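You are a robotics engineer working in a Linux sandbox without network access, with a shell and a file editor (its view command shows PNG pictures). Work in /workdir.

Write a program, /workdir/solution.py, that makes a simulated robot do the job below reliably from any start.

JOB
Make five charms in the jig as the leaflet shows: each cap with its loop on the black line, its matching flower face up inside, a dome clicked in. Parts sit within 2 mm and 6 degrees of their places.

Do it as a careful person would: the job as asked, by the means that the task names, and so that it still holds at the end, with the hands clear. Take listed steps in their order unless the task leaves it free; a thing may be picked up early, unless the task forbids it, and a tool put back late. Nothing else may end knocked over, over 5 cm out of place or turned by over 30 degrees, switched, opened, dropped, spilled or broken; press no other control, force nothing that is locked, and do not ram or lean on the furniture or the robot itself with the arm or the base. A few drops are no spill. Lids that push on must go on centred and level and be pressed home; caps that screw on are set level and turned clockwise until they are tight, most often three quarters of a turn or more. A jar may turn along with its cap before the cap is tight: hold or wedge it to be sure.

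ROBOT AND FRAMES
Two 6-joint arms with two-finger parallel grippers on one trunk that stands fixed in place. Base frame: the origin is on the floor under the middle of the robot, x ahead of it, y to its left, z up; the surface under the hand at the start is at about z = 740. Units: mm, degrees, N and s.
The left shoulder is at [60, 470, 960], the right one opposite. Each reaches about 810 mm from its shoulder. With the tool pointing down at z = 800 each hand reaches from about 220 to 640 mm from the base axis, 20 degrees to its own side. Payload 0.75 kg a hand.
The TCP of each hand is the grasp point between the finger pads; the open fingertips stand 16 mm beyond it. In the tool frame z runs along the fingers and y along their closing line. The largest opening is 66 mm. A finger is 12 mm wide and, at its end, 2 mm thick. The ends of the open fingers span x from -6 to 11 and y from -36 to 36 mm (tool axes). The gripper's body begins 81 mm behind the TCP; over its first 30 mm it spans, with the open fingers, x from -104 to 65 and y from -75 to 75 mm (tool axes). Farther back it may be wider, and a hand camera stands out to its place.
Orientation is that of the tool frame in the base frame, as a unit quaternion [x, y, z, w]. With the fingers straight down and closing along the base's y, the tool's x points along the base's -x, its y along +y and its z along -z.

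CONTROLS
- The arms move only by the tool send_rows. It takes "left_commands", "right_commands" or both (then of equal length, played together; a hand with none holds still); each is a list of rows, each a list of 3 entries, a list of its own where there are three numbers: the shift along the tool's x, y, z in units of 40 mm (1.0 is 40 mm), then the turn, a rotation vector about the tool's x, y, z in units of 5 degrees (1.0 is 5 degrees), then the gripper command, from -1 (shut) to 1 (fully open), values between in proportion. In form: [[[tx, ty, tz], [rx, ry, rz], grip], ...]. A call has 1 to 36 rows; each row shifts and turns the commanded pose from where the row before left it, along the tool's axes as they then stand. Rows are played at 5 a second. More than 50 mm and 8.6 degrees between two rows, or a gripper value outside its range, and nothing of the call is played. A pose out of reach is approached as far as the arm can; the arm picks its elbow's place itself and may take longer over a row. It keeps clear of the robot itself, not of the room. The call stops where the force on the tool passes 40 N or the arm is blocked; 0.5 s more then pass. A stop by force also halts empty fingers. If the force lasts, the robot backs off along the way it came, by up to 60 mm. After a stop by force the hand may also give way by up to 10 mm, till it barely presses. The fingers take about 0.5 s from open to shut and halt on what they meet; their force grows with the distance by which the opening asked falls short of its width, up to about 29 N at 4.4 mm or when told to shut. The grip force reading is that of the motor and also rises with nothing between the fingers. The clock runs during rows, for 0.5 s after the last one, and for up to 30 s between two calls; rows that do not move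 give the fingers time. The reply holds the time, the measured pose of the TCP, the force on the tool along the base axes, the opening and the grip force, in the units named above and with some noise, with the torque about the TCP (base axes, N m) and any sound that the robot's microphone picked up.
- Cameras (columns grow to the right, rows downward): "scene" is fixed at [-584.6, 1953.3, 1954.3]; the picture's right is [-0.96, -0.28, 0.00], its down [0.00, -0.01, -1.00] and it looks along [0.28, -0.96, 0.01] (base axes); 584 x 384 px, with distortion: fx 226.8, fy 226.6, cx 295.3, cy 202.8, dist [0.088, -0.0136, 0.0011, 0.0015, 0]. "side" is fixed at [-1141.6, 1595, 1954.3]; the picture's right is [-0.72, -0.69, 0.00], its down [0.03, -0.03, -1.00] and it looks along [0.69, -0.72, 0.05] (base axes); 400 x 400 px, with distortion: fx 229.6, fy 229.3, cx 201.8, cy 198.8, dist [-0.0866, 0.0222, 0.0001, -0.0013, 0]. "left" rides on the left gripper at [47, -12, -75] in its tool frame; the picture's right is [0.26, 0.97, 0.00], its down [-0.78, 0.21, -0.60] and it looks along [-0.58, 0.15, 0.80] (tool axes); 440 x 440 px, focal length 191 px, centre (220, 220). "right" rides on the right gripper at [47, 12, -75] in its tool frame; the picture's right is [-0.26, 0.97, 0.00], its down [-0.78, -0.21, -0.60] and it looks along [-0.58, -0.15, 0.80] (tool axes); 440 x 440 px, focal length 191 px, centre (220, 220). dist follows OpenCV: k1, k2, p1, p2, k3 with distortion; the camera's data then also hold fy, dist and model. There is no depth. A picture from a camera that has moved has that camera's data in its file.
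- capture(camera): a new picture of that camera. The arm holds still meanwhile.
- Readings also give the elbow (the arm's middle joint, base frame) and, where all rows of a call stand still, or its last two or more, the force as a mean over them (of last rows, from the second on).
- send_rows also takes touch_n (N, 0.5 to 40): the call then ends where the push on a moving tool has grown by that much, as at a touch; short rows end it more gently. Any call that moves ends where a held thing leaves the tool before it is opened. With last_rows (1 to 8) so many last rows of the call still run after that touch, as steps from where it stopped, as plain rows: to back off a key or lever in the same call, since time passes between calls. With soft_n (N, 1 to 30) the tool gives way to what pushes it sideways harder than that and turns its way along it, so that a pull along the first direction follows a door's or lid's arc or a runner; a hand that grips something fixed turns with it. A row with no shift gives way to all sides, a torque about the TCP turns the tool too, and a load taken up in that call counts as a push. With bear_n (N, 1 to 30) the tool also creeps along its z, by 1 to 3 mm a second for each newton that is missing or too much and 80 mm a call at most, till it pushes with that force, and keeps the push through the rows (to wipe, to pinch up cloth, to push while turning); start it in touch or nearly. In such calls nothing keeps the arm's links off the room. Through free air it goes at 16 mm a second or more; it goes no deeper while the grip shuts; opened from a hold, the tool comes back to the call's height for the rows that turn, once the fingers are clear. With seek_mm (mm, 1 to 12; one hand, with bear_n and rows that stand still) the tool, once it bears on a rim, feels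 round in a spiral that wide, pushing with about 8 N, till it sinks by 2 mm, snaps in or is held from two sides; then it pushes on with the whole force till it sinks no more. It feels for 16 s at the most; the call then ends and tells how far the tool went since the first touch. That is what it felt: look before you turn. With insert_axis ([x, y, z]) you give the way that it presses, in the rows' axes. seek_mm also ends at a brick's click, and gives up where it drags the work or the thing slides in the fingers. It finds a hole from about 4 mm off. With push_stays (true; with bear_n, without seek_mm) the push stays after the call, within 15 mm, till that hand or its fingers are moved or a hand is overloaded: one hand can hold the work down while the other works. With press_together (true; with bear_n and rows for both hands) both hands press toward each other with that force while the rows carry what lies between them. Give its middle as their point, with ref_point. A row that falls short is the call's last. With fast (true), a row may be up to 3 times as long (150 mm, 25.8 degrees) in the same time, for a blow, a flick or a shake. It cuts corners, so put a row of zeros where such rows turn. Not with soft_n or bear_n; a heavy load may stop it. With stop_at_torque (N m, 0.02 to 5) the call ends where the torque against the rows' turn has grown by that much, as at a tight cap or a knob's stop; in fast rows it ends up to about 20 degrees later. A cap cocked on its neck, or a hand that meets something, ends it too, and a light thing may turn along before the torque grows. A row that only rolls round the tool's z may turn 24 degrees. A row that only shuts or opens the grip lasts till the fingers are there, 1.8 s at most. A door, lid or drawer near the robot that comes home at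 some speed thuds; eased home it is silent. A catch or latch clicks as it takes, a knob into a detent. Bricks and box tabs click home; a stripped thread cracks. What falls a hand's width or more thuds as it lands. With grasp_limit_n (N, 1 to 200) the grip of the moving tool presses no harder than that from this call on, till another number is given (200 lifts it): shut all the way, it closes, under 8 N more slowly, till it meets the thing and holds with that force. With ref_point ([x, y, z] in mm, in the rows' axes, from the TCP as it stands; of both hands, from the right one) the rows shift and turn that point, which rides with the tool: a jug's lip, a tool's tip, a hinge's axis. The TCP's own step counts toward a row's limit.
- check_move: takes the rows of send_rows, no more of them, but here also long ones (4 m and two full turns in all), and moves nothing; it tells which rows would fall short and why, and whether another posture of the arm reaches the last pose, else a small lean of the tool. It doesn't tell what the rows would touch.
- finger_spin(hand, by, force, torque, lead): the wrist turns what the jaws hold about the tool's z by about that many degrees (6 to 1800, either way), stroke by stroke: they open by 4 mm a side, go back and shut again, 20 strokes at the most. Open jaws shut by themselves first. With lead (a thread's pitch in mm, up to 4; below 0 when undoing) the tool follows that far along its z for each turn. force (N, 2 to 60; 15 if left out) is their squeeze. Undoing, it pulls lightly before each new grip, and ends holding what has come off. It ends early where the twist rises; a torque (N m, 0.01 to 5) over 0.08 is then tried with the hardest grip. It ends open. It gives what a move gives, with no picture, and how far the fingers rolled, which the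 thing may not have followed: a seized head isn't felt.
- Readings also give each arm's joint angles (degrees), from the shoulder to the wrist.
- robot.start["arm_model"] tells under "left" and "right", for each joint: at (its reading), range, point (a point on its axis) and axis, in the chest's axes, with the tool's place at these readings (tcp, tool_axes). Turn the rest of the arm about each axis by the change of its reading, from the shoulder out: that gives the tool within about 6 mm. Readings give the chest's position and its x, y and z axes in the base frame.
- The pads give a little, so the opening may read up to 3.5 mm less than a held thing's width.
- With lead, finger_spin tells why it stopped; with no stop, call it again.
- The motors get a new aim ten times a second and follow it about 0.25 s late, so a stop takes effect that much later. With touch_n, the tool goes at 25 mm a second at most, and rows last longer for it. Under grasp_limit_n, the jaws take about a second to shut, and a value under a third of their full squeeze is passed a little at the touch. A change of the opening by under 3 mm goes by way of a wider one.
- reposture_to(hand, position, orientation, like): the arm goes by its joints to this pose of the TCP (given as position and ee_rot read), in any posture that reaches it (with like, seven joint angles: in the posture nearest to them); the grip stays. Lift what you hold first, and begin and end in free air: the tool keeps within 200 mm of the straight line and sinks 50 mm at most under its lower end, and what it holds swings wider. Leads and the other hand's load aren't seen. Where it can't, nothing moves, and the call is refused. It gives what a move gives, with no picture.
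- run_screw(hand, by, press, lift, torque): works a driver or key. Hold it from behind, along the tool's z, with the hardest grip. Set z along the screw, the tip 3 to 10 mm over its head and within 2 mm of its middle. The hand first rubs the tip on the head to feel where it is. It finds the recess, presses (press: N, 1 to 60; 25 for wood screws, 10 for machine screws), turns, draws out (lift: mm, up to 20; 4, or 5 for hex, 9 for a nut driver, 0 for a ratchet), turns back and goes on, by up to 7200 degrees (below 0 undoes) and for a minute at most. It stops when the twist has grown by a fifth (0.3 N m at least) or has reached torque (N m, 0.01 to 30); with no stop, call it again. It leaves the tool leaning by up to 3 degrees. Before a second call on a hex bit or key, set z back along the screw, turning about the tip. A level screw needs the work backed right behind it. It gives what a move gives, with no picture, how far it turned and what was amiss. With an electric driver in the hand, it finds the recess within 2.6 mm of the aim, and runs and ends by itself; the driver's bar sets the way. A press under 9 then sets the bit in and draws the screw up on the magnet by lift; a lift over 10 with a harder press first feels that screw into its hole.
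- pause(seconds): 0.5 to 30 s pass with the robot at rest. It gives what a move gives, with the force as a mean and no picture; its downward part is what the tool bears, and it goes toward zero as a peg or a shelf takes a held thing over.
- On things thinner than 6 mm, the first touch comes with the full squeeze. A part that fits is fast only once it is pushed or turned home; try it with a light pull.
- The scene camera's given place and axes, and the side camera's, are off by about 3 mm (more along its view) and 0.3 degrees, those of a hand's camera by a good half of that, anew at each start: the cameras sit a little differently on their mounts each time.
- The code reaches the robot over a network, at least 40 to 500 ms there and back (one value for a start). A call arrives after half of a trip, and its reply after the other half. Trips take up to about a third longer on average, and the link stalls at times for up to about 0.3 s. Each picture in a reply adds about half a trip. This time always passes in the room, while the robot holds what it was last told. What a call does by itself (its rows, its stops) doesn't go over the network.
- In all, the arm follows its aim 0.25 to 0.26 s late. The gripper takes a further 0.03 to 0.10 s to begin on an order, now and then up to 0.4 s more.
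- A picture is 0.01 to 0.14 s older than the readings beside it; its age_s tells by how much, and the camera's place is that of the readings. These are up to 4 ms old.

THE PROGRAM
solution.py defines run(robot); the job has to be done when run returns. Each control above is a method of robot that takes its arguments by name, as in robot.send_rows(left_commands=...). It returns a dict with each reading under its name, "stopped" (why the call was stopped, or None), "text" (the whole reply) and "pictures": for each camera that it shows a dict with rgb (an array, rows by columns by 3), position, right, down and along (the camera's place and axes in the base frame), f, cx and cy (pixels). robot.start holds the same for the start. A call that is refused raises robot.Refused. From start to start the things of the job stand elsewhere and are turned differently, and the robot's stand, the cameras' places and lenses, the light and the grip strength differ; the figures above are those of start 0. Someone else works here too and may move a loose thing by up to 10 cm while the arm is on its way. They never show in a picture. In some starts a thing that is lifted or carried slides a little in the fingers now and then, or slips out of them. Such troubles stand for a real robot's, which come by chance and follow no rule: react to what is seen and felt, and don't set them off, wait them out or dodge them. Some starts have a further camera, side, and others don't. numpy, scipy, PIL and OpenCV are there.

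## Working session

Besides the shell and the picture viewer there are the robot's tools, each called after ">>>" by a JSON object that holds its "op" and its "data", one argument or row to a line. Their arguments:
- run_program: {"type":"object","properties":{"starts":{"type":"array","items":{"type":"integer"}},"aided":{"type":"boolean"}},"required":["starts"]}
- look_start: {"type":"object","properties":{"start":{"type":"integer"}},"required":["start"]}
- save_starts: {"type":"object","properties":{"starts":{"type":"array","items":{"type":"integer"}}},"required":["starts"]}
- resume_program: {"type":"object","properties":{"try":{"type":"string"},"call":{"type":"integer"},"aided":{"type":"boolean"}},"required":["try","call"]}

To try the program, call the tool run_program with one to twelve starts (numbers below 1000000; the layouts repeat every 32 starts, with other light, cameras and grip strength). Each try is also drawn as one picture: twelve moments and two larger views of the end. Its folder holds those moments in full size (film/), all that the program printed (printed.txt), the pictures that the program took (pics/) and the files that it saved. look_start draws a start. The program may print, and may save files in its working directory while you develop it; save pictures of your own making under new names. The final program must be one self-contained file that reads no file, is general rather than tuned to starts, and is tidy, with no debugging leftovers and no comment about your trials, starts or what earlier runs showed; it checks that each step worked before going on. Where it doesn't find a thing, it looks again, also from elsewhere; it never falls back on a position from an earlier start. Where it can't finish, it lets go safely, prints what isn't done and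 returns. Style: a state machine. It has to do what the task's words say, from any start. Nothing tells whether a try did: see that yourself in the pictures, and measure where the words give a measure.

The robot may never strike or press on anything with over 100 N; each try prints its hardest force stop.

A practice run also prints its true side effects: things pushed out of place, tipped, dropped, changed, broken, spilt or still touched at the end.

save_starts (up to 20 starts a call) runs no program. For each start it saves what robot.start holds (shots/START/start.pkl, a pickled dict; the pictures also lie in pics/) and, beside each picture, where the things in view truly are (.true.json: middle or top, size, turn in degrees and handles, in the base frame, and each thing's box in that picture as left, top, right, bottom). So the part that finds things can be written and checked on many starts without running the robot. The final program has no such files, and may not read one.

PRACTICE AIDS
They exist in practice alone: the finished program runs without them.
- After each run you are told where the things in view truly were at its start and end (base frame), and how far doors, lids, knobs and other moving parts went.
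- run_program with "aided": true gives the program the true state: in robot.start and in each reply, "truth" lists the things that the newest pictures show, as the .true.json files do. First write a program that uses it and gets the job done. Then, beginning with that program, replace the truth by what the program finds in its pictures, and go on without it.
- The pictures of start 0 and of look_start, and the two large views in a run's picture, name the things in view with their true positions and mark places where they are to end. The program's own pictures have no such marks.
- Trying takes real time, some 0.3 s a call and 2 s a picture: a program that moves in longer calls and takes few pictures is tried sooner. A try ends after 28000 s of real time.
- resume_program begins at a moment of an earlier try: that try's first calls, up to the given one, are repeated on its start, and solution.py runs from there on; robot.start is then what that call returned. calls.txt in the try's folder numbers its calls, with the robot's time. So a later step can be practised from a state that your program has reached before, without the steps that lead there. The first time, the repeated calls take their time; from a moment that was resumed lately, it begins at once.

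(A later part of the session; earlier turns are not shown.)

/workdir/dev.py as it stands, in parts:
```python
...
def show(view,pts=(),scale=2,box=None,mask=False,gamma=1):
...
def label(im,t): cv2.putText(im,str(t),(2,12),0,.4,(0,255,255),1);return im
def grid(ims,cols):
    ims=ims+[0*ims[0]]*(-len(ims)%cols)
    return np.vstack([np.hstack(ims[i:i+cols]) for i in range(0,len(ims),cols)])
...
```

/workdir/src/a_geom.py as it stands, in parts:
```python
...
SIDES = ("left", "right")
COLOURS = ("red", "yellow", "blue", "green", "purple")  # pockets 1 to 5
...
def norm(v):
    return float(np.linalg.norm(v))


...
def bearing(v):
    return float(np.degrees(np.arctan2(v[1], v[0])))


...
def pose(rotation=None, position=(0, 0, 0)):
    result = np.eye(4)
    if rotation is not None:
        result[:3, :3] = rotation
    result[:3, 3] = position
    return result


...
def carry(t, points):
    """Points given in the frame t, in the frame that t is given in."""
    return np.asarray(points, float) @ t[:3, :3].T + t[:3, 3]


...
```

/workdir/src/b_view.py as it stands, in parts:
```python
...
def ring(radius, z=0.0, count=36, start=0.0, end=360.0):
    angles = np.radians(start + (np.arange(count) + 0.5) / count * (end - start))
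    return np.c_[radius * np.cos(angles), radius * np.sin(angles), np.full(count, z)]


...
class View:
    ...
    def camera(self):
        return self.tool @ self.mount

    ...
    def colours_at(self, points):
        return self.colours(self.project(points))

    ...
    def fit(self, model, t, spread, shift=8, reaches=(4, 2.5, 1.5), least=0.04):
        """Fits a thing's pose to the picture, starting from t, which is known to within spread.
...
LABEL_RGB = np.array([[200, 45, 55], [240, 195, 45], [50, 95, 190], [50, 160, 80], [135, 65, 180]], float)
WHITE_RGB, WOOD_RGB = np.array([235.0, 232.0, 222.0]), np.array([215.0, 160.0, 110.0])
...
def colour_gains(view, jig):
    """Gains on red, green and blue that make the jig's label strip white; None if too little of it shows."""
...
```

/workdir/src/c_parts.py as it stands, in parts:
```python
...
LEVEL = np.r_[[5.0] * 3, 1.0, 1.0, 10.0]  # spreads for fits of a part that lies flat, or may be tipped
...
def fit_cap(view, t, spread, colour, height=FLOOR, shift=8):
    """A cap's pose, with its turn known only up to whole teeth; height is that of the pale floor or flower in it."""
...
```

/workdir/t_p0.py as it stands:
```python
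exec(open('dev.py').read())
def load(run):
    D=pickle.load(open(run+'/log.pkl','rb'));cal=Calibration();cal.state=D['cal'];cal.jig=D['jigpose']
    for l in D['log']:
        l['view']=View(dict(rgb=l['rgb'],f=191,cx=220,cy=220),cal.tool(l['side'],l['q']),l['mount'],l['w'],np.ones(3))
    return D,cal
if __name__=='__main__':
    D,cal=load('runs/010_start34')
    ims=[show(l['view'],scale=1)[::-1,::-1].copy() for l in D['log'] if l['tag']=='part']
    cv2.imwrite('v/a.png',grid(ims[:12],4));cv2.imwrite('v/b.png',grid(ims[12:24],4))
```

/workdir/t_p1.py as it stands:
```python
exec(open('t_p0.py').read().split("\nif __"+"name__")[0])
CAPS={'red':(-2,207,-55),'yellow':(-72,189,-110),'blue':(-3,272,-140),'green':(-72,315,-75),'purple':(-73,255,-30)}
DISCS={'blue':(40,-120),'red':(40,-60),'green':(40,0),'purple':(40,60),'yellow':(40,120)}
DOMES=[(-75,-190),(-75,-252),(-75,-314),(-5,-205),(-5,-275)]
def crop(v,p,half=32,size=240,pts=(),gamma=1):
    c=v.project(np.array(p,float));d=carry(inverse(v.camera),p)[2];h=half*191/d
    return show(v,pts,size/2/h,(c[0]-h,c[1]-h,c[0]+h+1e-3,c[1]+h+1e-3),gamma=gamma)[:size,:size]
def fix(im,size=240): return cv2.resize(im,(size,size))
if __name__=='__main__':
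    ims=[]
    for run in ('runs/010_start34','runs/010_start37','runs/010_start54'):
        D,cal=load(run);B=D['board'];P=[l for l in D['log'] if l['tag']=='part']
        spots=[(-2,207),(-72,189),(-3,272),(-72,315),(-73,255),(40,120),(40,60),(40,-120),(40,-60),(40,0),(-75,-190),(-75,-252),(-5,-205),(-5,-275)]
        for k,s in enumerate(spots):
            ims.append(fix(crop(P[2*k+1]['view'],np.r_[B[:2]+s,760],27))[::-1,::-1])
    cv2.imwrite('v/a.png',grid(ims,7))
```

View /workdir/v/a.png

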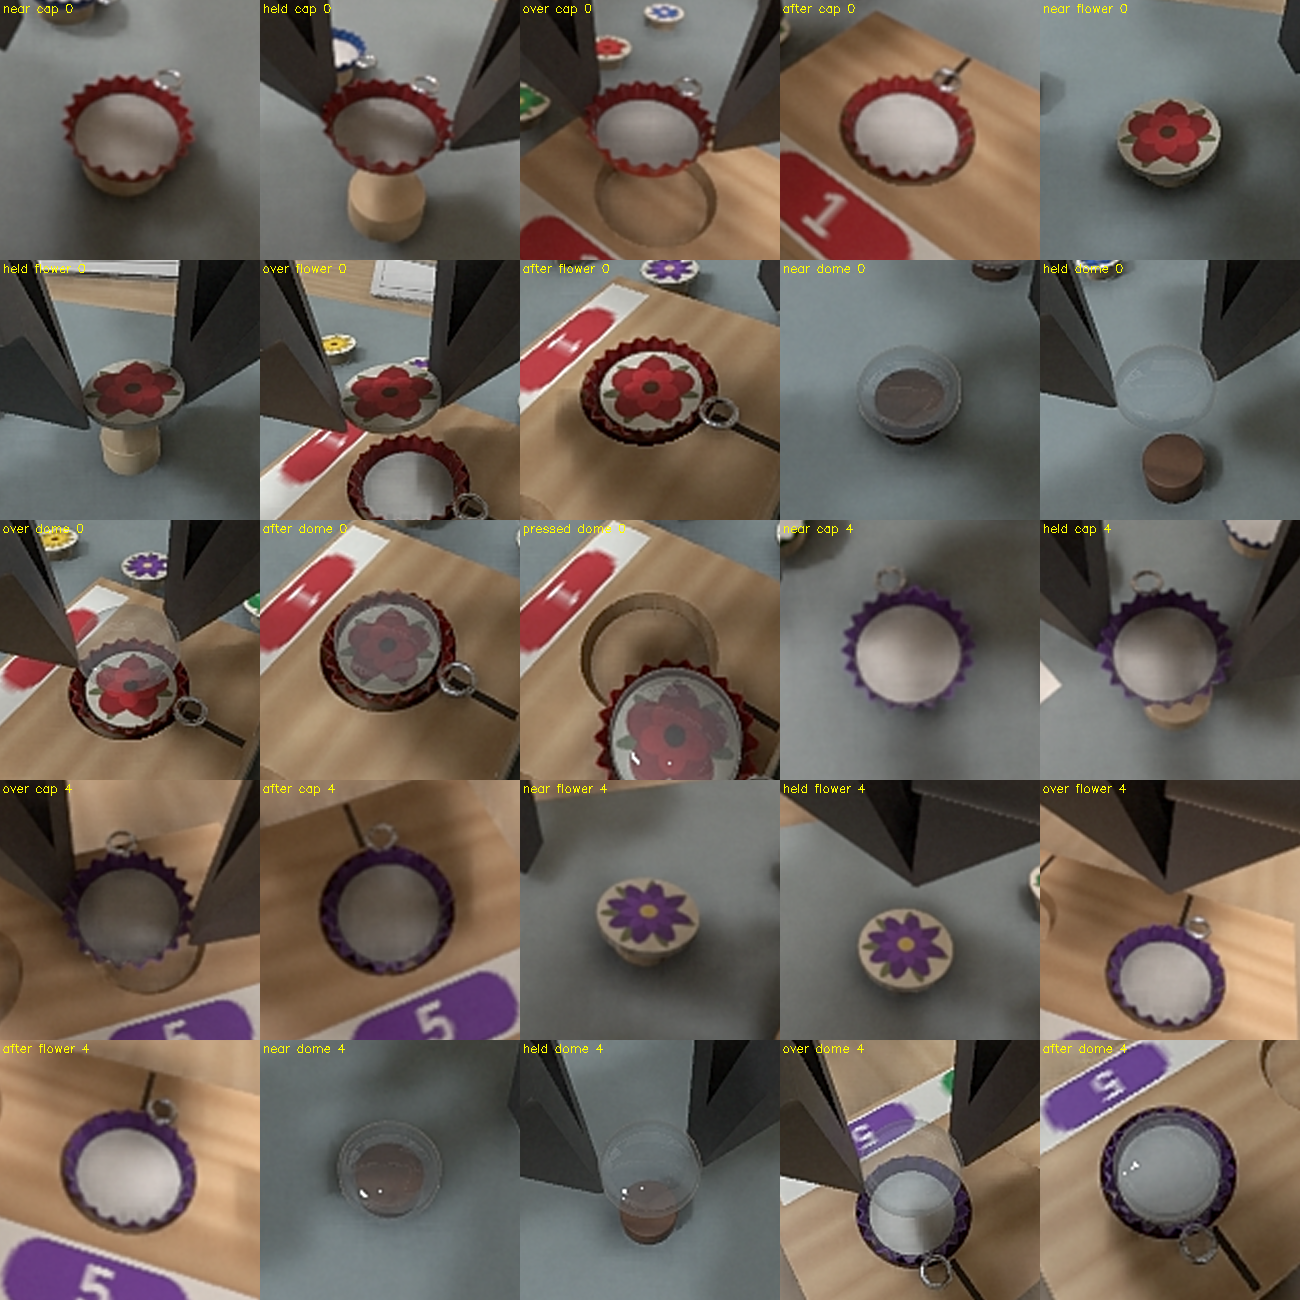

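```bash
cd /workdir && cat > t_c0.py <<'EOF'
exec(open('t_p1.py').read().split("\nif __"+"name__")[0])
ims=[]
for run in ('runs/010_start34','runs/010_start37','runs/010_start54'):
    D,cal=load(run)
    print(run,[l['tag'] for l in D['log']].count('jig'),set(l['tag'] for l in D['log']),D.keys())
    J=[l for l in D['log'] if l['tag']!='part']
    for l in (J[1],J[3],J[len(J)//2+1],J[-2]): ims.append(label(show(l['view'],scale=.75)[::-1,::-1].copy(),f"{l['side']} {l['tag']} z{l['view'].camera[2,3]:.0f}"))
cv2.imwrite('v/a.png',grid(ims,4))
EOF
python3 t_c0.py
```

```text
runs/010_start34 26 {'jig', 'part', 'small', 'park'} dict_keys(['log', 'board', 'jig', 'cal', 'jigpose'])
runs/010_start37 26 {'jig', 'part', 'small', 'park'} dict_keys(['log', 'board', 'jig', 'cal', 'jigpose'])
runs/010_start54 26 {'jig', 'part', 'small', 'park'} dict_keys(['log', 'board', 'jig', 'cal', 'jigpose'])
```

View /workdir/v/a.png

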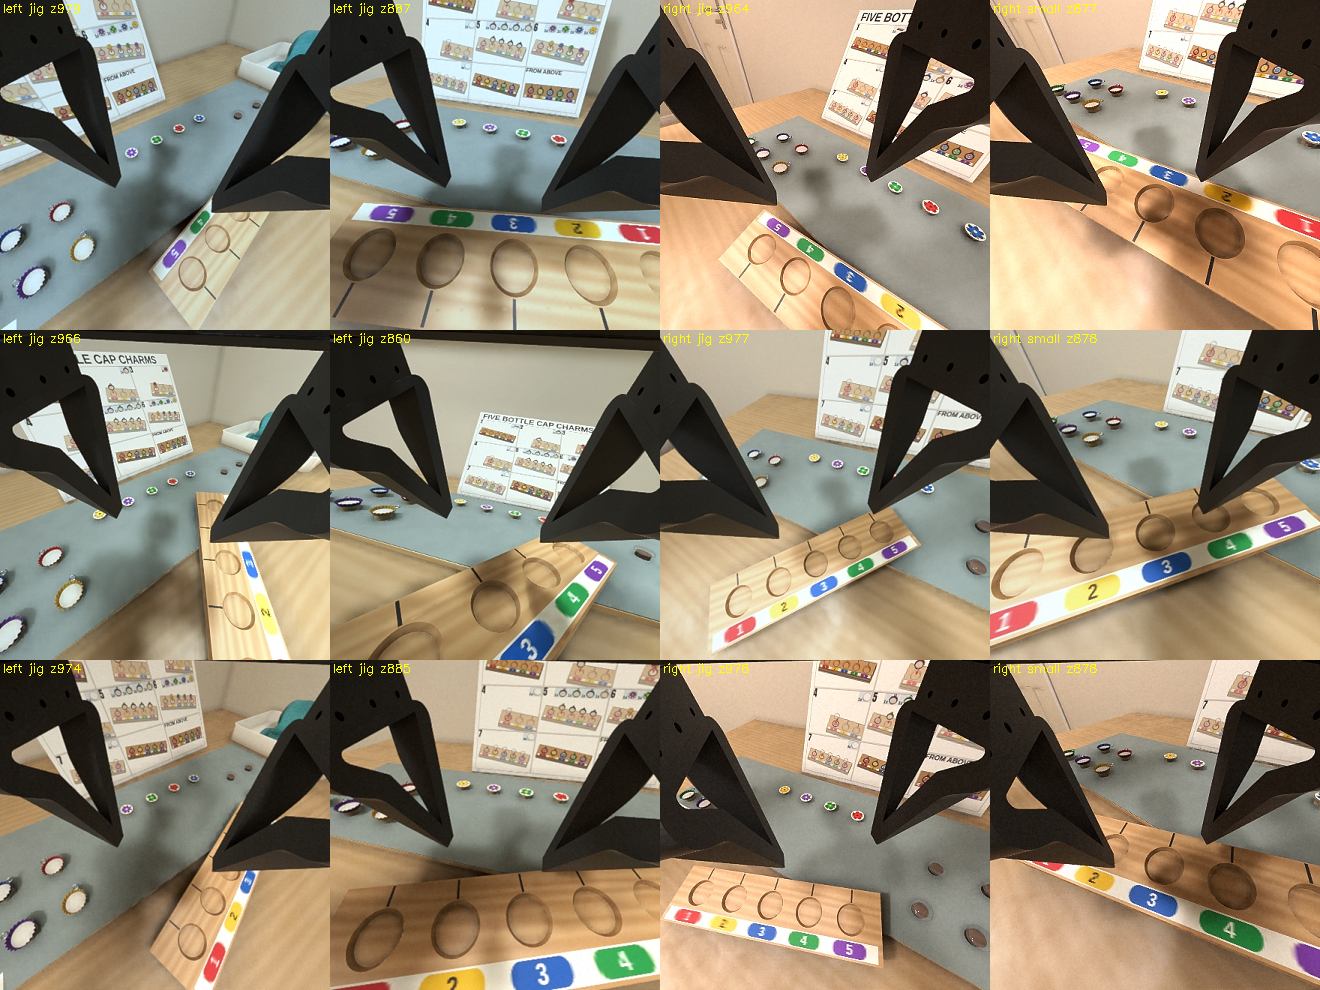

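```bash
cd /workdir && cat > t_c1.py <<'EOF'
exec(open('t_p1.py').read().split("\nif __"+"name__")[0])
AX=np.array([[1,-.5,-.5],[0,.866,-.866]])
def hs(rgb):
    c=np.log(np.array(rgb,float)+10)@AX.T;return f"{bearing(c):5.0f}/{norm(c):.2f}/{np.mean(rgb):3.0f}"
print('labels',[hs(c) for c in LABEL_RGB],hs(WHITE_RGB),hs(WOOD_RGB))
def balanced(D,cal):
    g={}
    for s in SIDES:
        x=[colour_gains(l['view'],cal.jig) for l in D['log'] if l['tag']=='jig' and l['side']==s];g[s]=np.median([a for a in x if a is not None],0)
    for l in D['log']: l['view'].rgb*=g[l['side']].astype('f4')
    return g
if __name__=='__main__':
  for run in ('runs/010_start34','runs/010_start37','runs/010_start54'):
    D,cal=load(run);B=D['board'];P=[l for l in D['log'] if l['tag']=='part'];print(run,balanced(D,cal))
    spots=[(-2,207),(-72,189),(-3,272),(-72,315),(-73,255),(40,120),(40,60),(40,-120),(40,-60),(40,0),(-75,-190),(-75,-252),(-5,-205),(-5,-275)]
    col=[0,1,2,3,4,1,4,2,0,3,0,0,0,0]
    for k,s in enumerate(spots):
        v=P[2*k]['view'];T=pose(None,np.r_[B[:2]+s,755])
        f=fit_cap(v,T,LEVEL,col[k],shift=16) if k<5 else v.fit(flower_model if k<10 else post_model,T,LEVEL,16,(3,2,1.5,1.5))
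        T=f.pose;m=lambda r,z:hs(np.median(v.colours_at(carry(T,ring(r,z))),0))
        print(k,COLOURS[col[k]].ljust(6),f'{f.support:.2f}',(T[:3,3]-np.r_[B[:2]+s,757]).round(0),m(5.5,1),m(8,1),m(11.5,1),m(14.2,5),m(24,-8))
EOF
python3 t_c1.py
```

```text
labels ['   -7/1.26/100', '   53/1.43/160', ' -148/1.04/112', '  143/0.91/ 97', '  -76/0.83/127']    48/0.05/230    34/0.55/162
runs/010_start34 {'left': array([1.09, 0.98, 0.93]), 'right': array([0.98, 1.  , 1.03])}
0 red    0.94 [-7.  3. -1.]    24/0.06/195    25/0.06/190    20/0.06/176     1/0.71/ 58   151/0.03/103
1 yellow 0.91 [-7.  5. -2.]    37/0.13/129    37/0.13/128    32/0.14/114    47/1.00/ 63    68/0.07/ 89
2 blue   0.95 [-7.  8. -1.]    32/0.04/193    28/0.05/184    29/0.04/163  -145/0.71/ 55  -148/0.08/ 86
3 green  0.86 [-8.  3. -2.]    50/0.03/208    52/0.03/202    36/0.04/187   131/0.44/ 57   164/0.05/118
4 purple 0.96 [-7.  1. -2.]    30/0.07/162    31/0.07/159    30/0.07/147   -82/0.51/ 51  -176/0.06/108
5 yellow 1.00 [-3.  5. -0.]    52/1.65/115    49/1.13/101    38/0.21/163   141/0.04/107   125/0.03/103
6 purple 1.00 [-2.  5. -0.]   -74/0.68/ 78   -74/0.51/ 69    40/0.21/149   135/0.03/102   132/0.03/102
7 blue   1.00 [-0.  6. -1.]  -150/0.98/110  -146/0.76/ 92    45/0.14/233    50/0.08/112    53/0.07/135
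8 red    1.00 [-1.  6. -1.]    -0/1.33/107     5/1.20/ 87    35/0.20/220    42/0.07/114    57/0.07/122
9 green  1.00 [-2.  7. -1.]   137/0.86/100   129/0.69/ 82    53/0.14/233    63/0.05/177    53/0.06/139
10 red    1.00 [ 1.  5. -1.]    20/0.32/ 88    20/0.28/ 91    30/0.07/116    45/0.07/116    50/0.07/136
11 red    0.96 [1. 4. 0.]    20/0.33/106    21/0.27/111    56/0.04/146    61/0.04/163    51/0.04/151
12 red    1.00 [ 2.  5. -2.]    22/0.32/ 96    24/0.26/101    35/0.10/122    46/0.11/122    50/0.08/133
13 red    0.96 [ 1.  6. -1.]    23/0.34/ 89    19/0.29/ 88    32/0.07/111    51/0.06/110    53/0.06/124
runs/010_start37 {'left': array([1.02, 1.01, 0.97]), 'right': array([1.04, 1.  , 0.97])}
0 red    0.97 [ 2.  2. -4.]    63/0.10/187    62/0.10/178    60/0.10/163     6/0.84/ 58   109/0.08/104
1 yellow 0.93 [ 3.  5. -3.]    62/0.13/161    61/0.13/154    62/0.14/141    50/0.86/ 74    64/0.12/ 85
2 blue   0.96 [ 4.  7. -4.]    70/0.09/186    70/0.09/182    72/0.08/164  -151/0.63/ 53   115/0.09/ 95
3 green  0.93 [ 3.  3. -4.]    67/0.11/167    67/0.10/164    72/0.10/154   133/0.57/ 51   133/0.08/113
4 purple 0.98 [ 4.  1. -3.]    63/0.10/163    63/0.11/156    58/0.09/144   -80/0.38/ 50   131/0.06/ 91
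5 yellow 1.00 [ 6.  4. -3.]    54/1.44/158    52/0.97/138    55/0.18/219   117/0.10/116   123/0.09/124
6 purple 1.00 [ 7.  4. -4.]   -72/0.48/ 77   -66/0.33/ 66    51/0.24/148   118/0.10/128   119/0.09/112
7 blue   1.00 [ 7.  3. -1.]  -152/1.03/109  -146/0.74/ 89    46/0.17/219    89/0.07/111    98/0.07/118
8 red    1.00 [ 7.  3. -2.]     1/1.27/ 94     3/1.18/ 79    39/0.22/201    90/0.07/134    98/0.08/123
9 green  1.00 [ 7.  3. -2.]   140/0.91/ 94   132/0.76/ 87    63/0.15/213    92/0.06/154   101/0.07/126
10 red    1.00 [6. 3. 0.]    28/0.29/ 77    30/0.21/ 82    68/0.06/105   104/0.06/106   103/0.07/121
11 red    0.96 [6. 3. 0.]    28/0.30/ 97    38/0.15/105   121/0.05/136   118/0.06/152   102/0.07/134
12 red    1.00 [ 6.  3. -1.]    28/0.29/ 79    35/0.21/ 85    66/0.07/102    80/0.09/102    94/0.08/115
13 red    1.00 [6. 3. 1.]    27/0.31/ 89    30/0.23/ 92    80/0.06/113   100/0.07/114   102/0.07/124
runs/010_start54 {'left': array([1.02, 1.01, 0.98]), 'right': array([1.  , 1.01, 0.99])}
0 red    0.96 [-4. -0. -5.]    41/0.20/165    41/0.20/155    38/0.20/141     9/0.91/ 48    56/0.12/ 93
1 yellow 0.94 [-4.  2. -5.]    44/0.24/147    43/0.23/142    40/0.23/127    46/0.95/ 68    56/0.18/ 95
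2 blue   0.96 [-3.  5. -6.]    41/0.17/182    41/0.17/178    43/0.16/166  -135/0.44/ 59    65/0.06/ 96
3 green  0.88 [-5.  1. -6.]    44/0.17/183    44/0.16/179    44/0.16/165   112/0.45/ 55    72/0.10/115
4 purple 0.97 [-3. -2. -5.]    41/0.18/181    41/0.17/175    42/0.17/159   -65/0.38/ 61    64/0.10/119
5 yellow 1.00 [-0.  2. -4.]    51/1.70/119    48/1.19/105    42/0.29/168    54/0.15/109    64/0.12/ 99
6 purple 1.00 [ 0.  1. -4.]   -66/0.62/ 71   -60/0.37/ 64    44/0.29/147    56/0.13/ 95    63/0.13/ 92
7 blue   1.00 [ 1.  1. -3.]  -152/1.00/ 93  -147/0.80/ 76    40/0.20/207    56/0.14/ 99    69/0.07/115
8 red    1.00 [ 1.  1. -3.]     0/1.31/ 97     4/1.21/ 77    35/0.25/202    64/0.09/106    74/0.08/111
9 green  1.00 [ 1.  1. -4.]   136/0.91/ 83   126/0.73/ 69    43/0.21/206    72/0.08/140    69/0.07/119
10 red    0.96 [ 1.  1. -2.]    23/0.37/ 77    26/0.29/ 80    51/0.08/103    67/0.08/107    71/0.08/122
11 red    1.00 [ 1.  1. -0.]    24/0.34/ 84    21/0.26/ 86    75/0.07/121    73/0.08/132    69/0.08/124
12 red    1.00 [ 1.  0. -2.]    26/0.37/ 75    30/0.27/ 80    44/0.11/ 94    54/0.10/ 98    69/0.10/111
13 red    0.92 [ 1.  2. -1.]    26/0.34/ 83    28/0.29/ 84    59/0.10/103    62/0.08/110    68/0.08/118
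```

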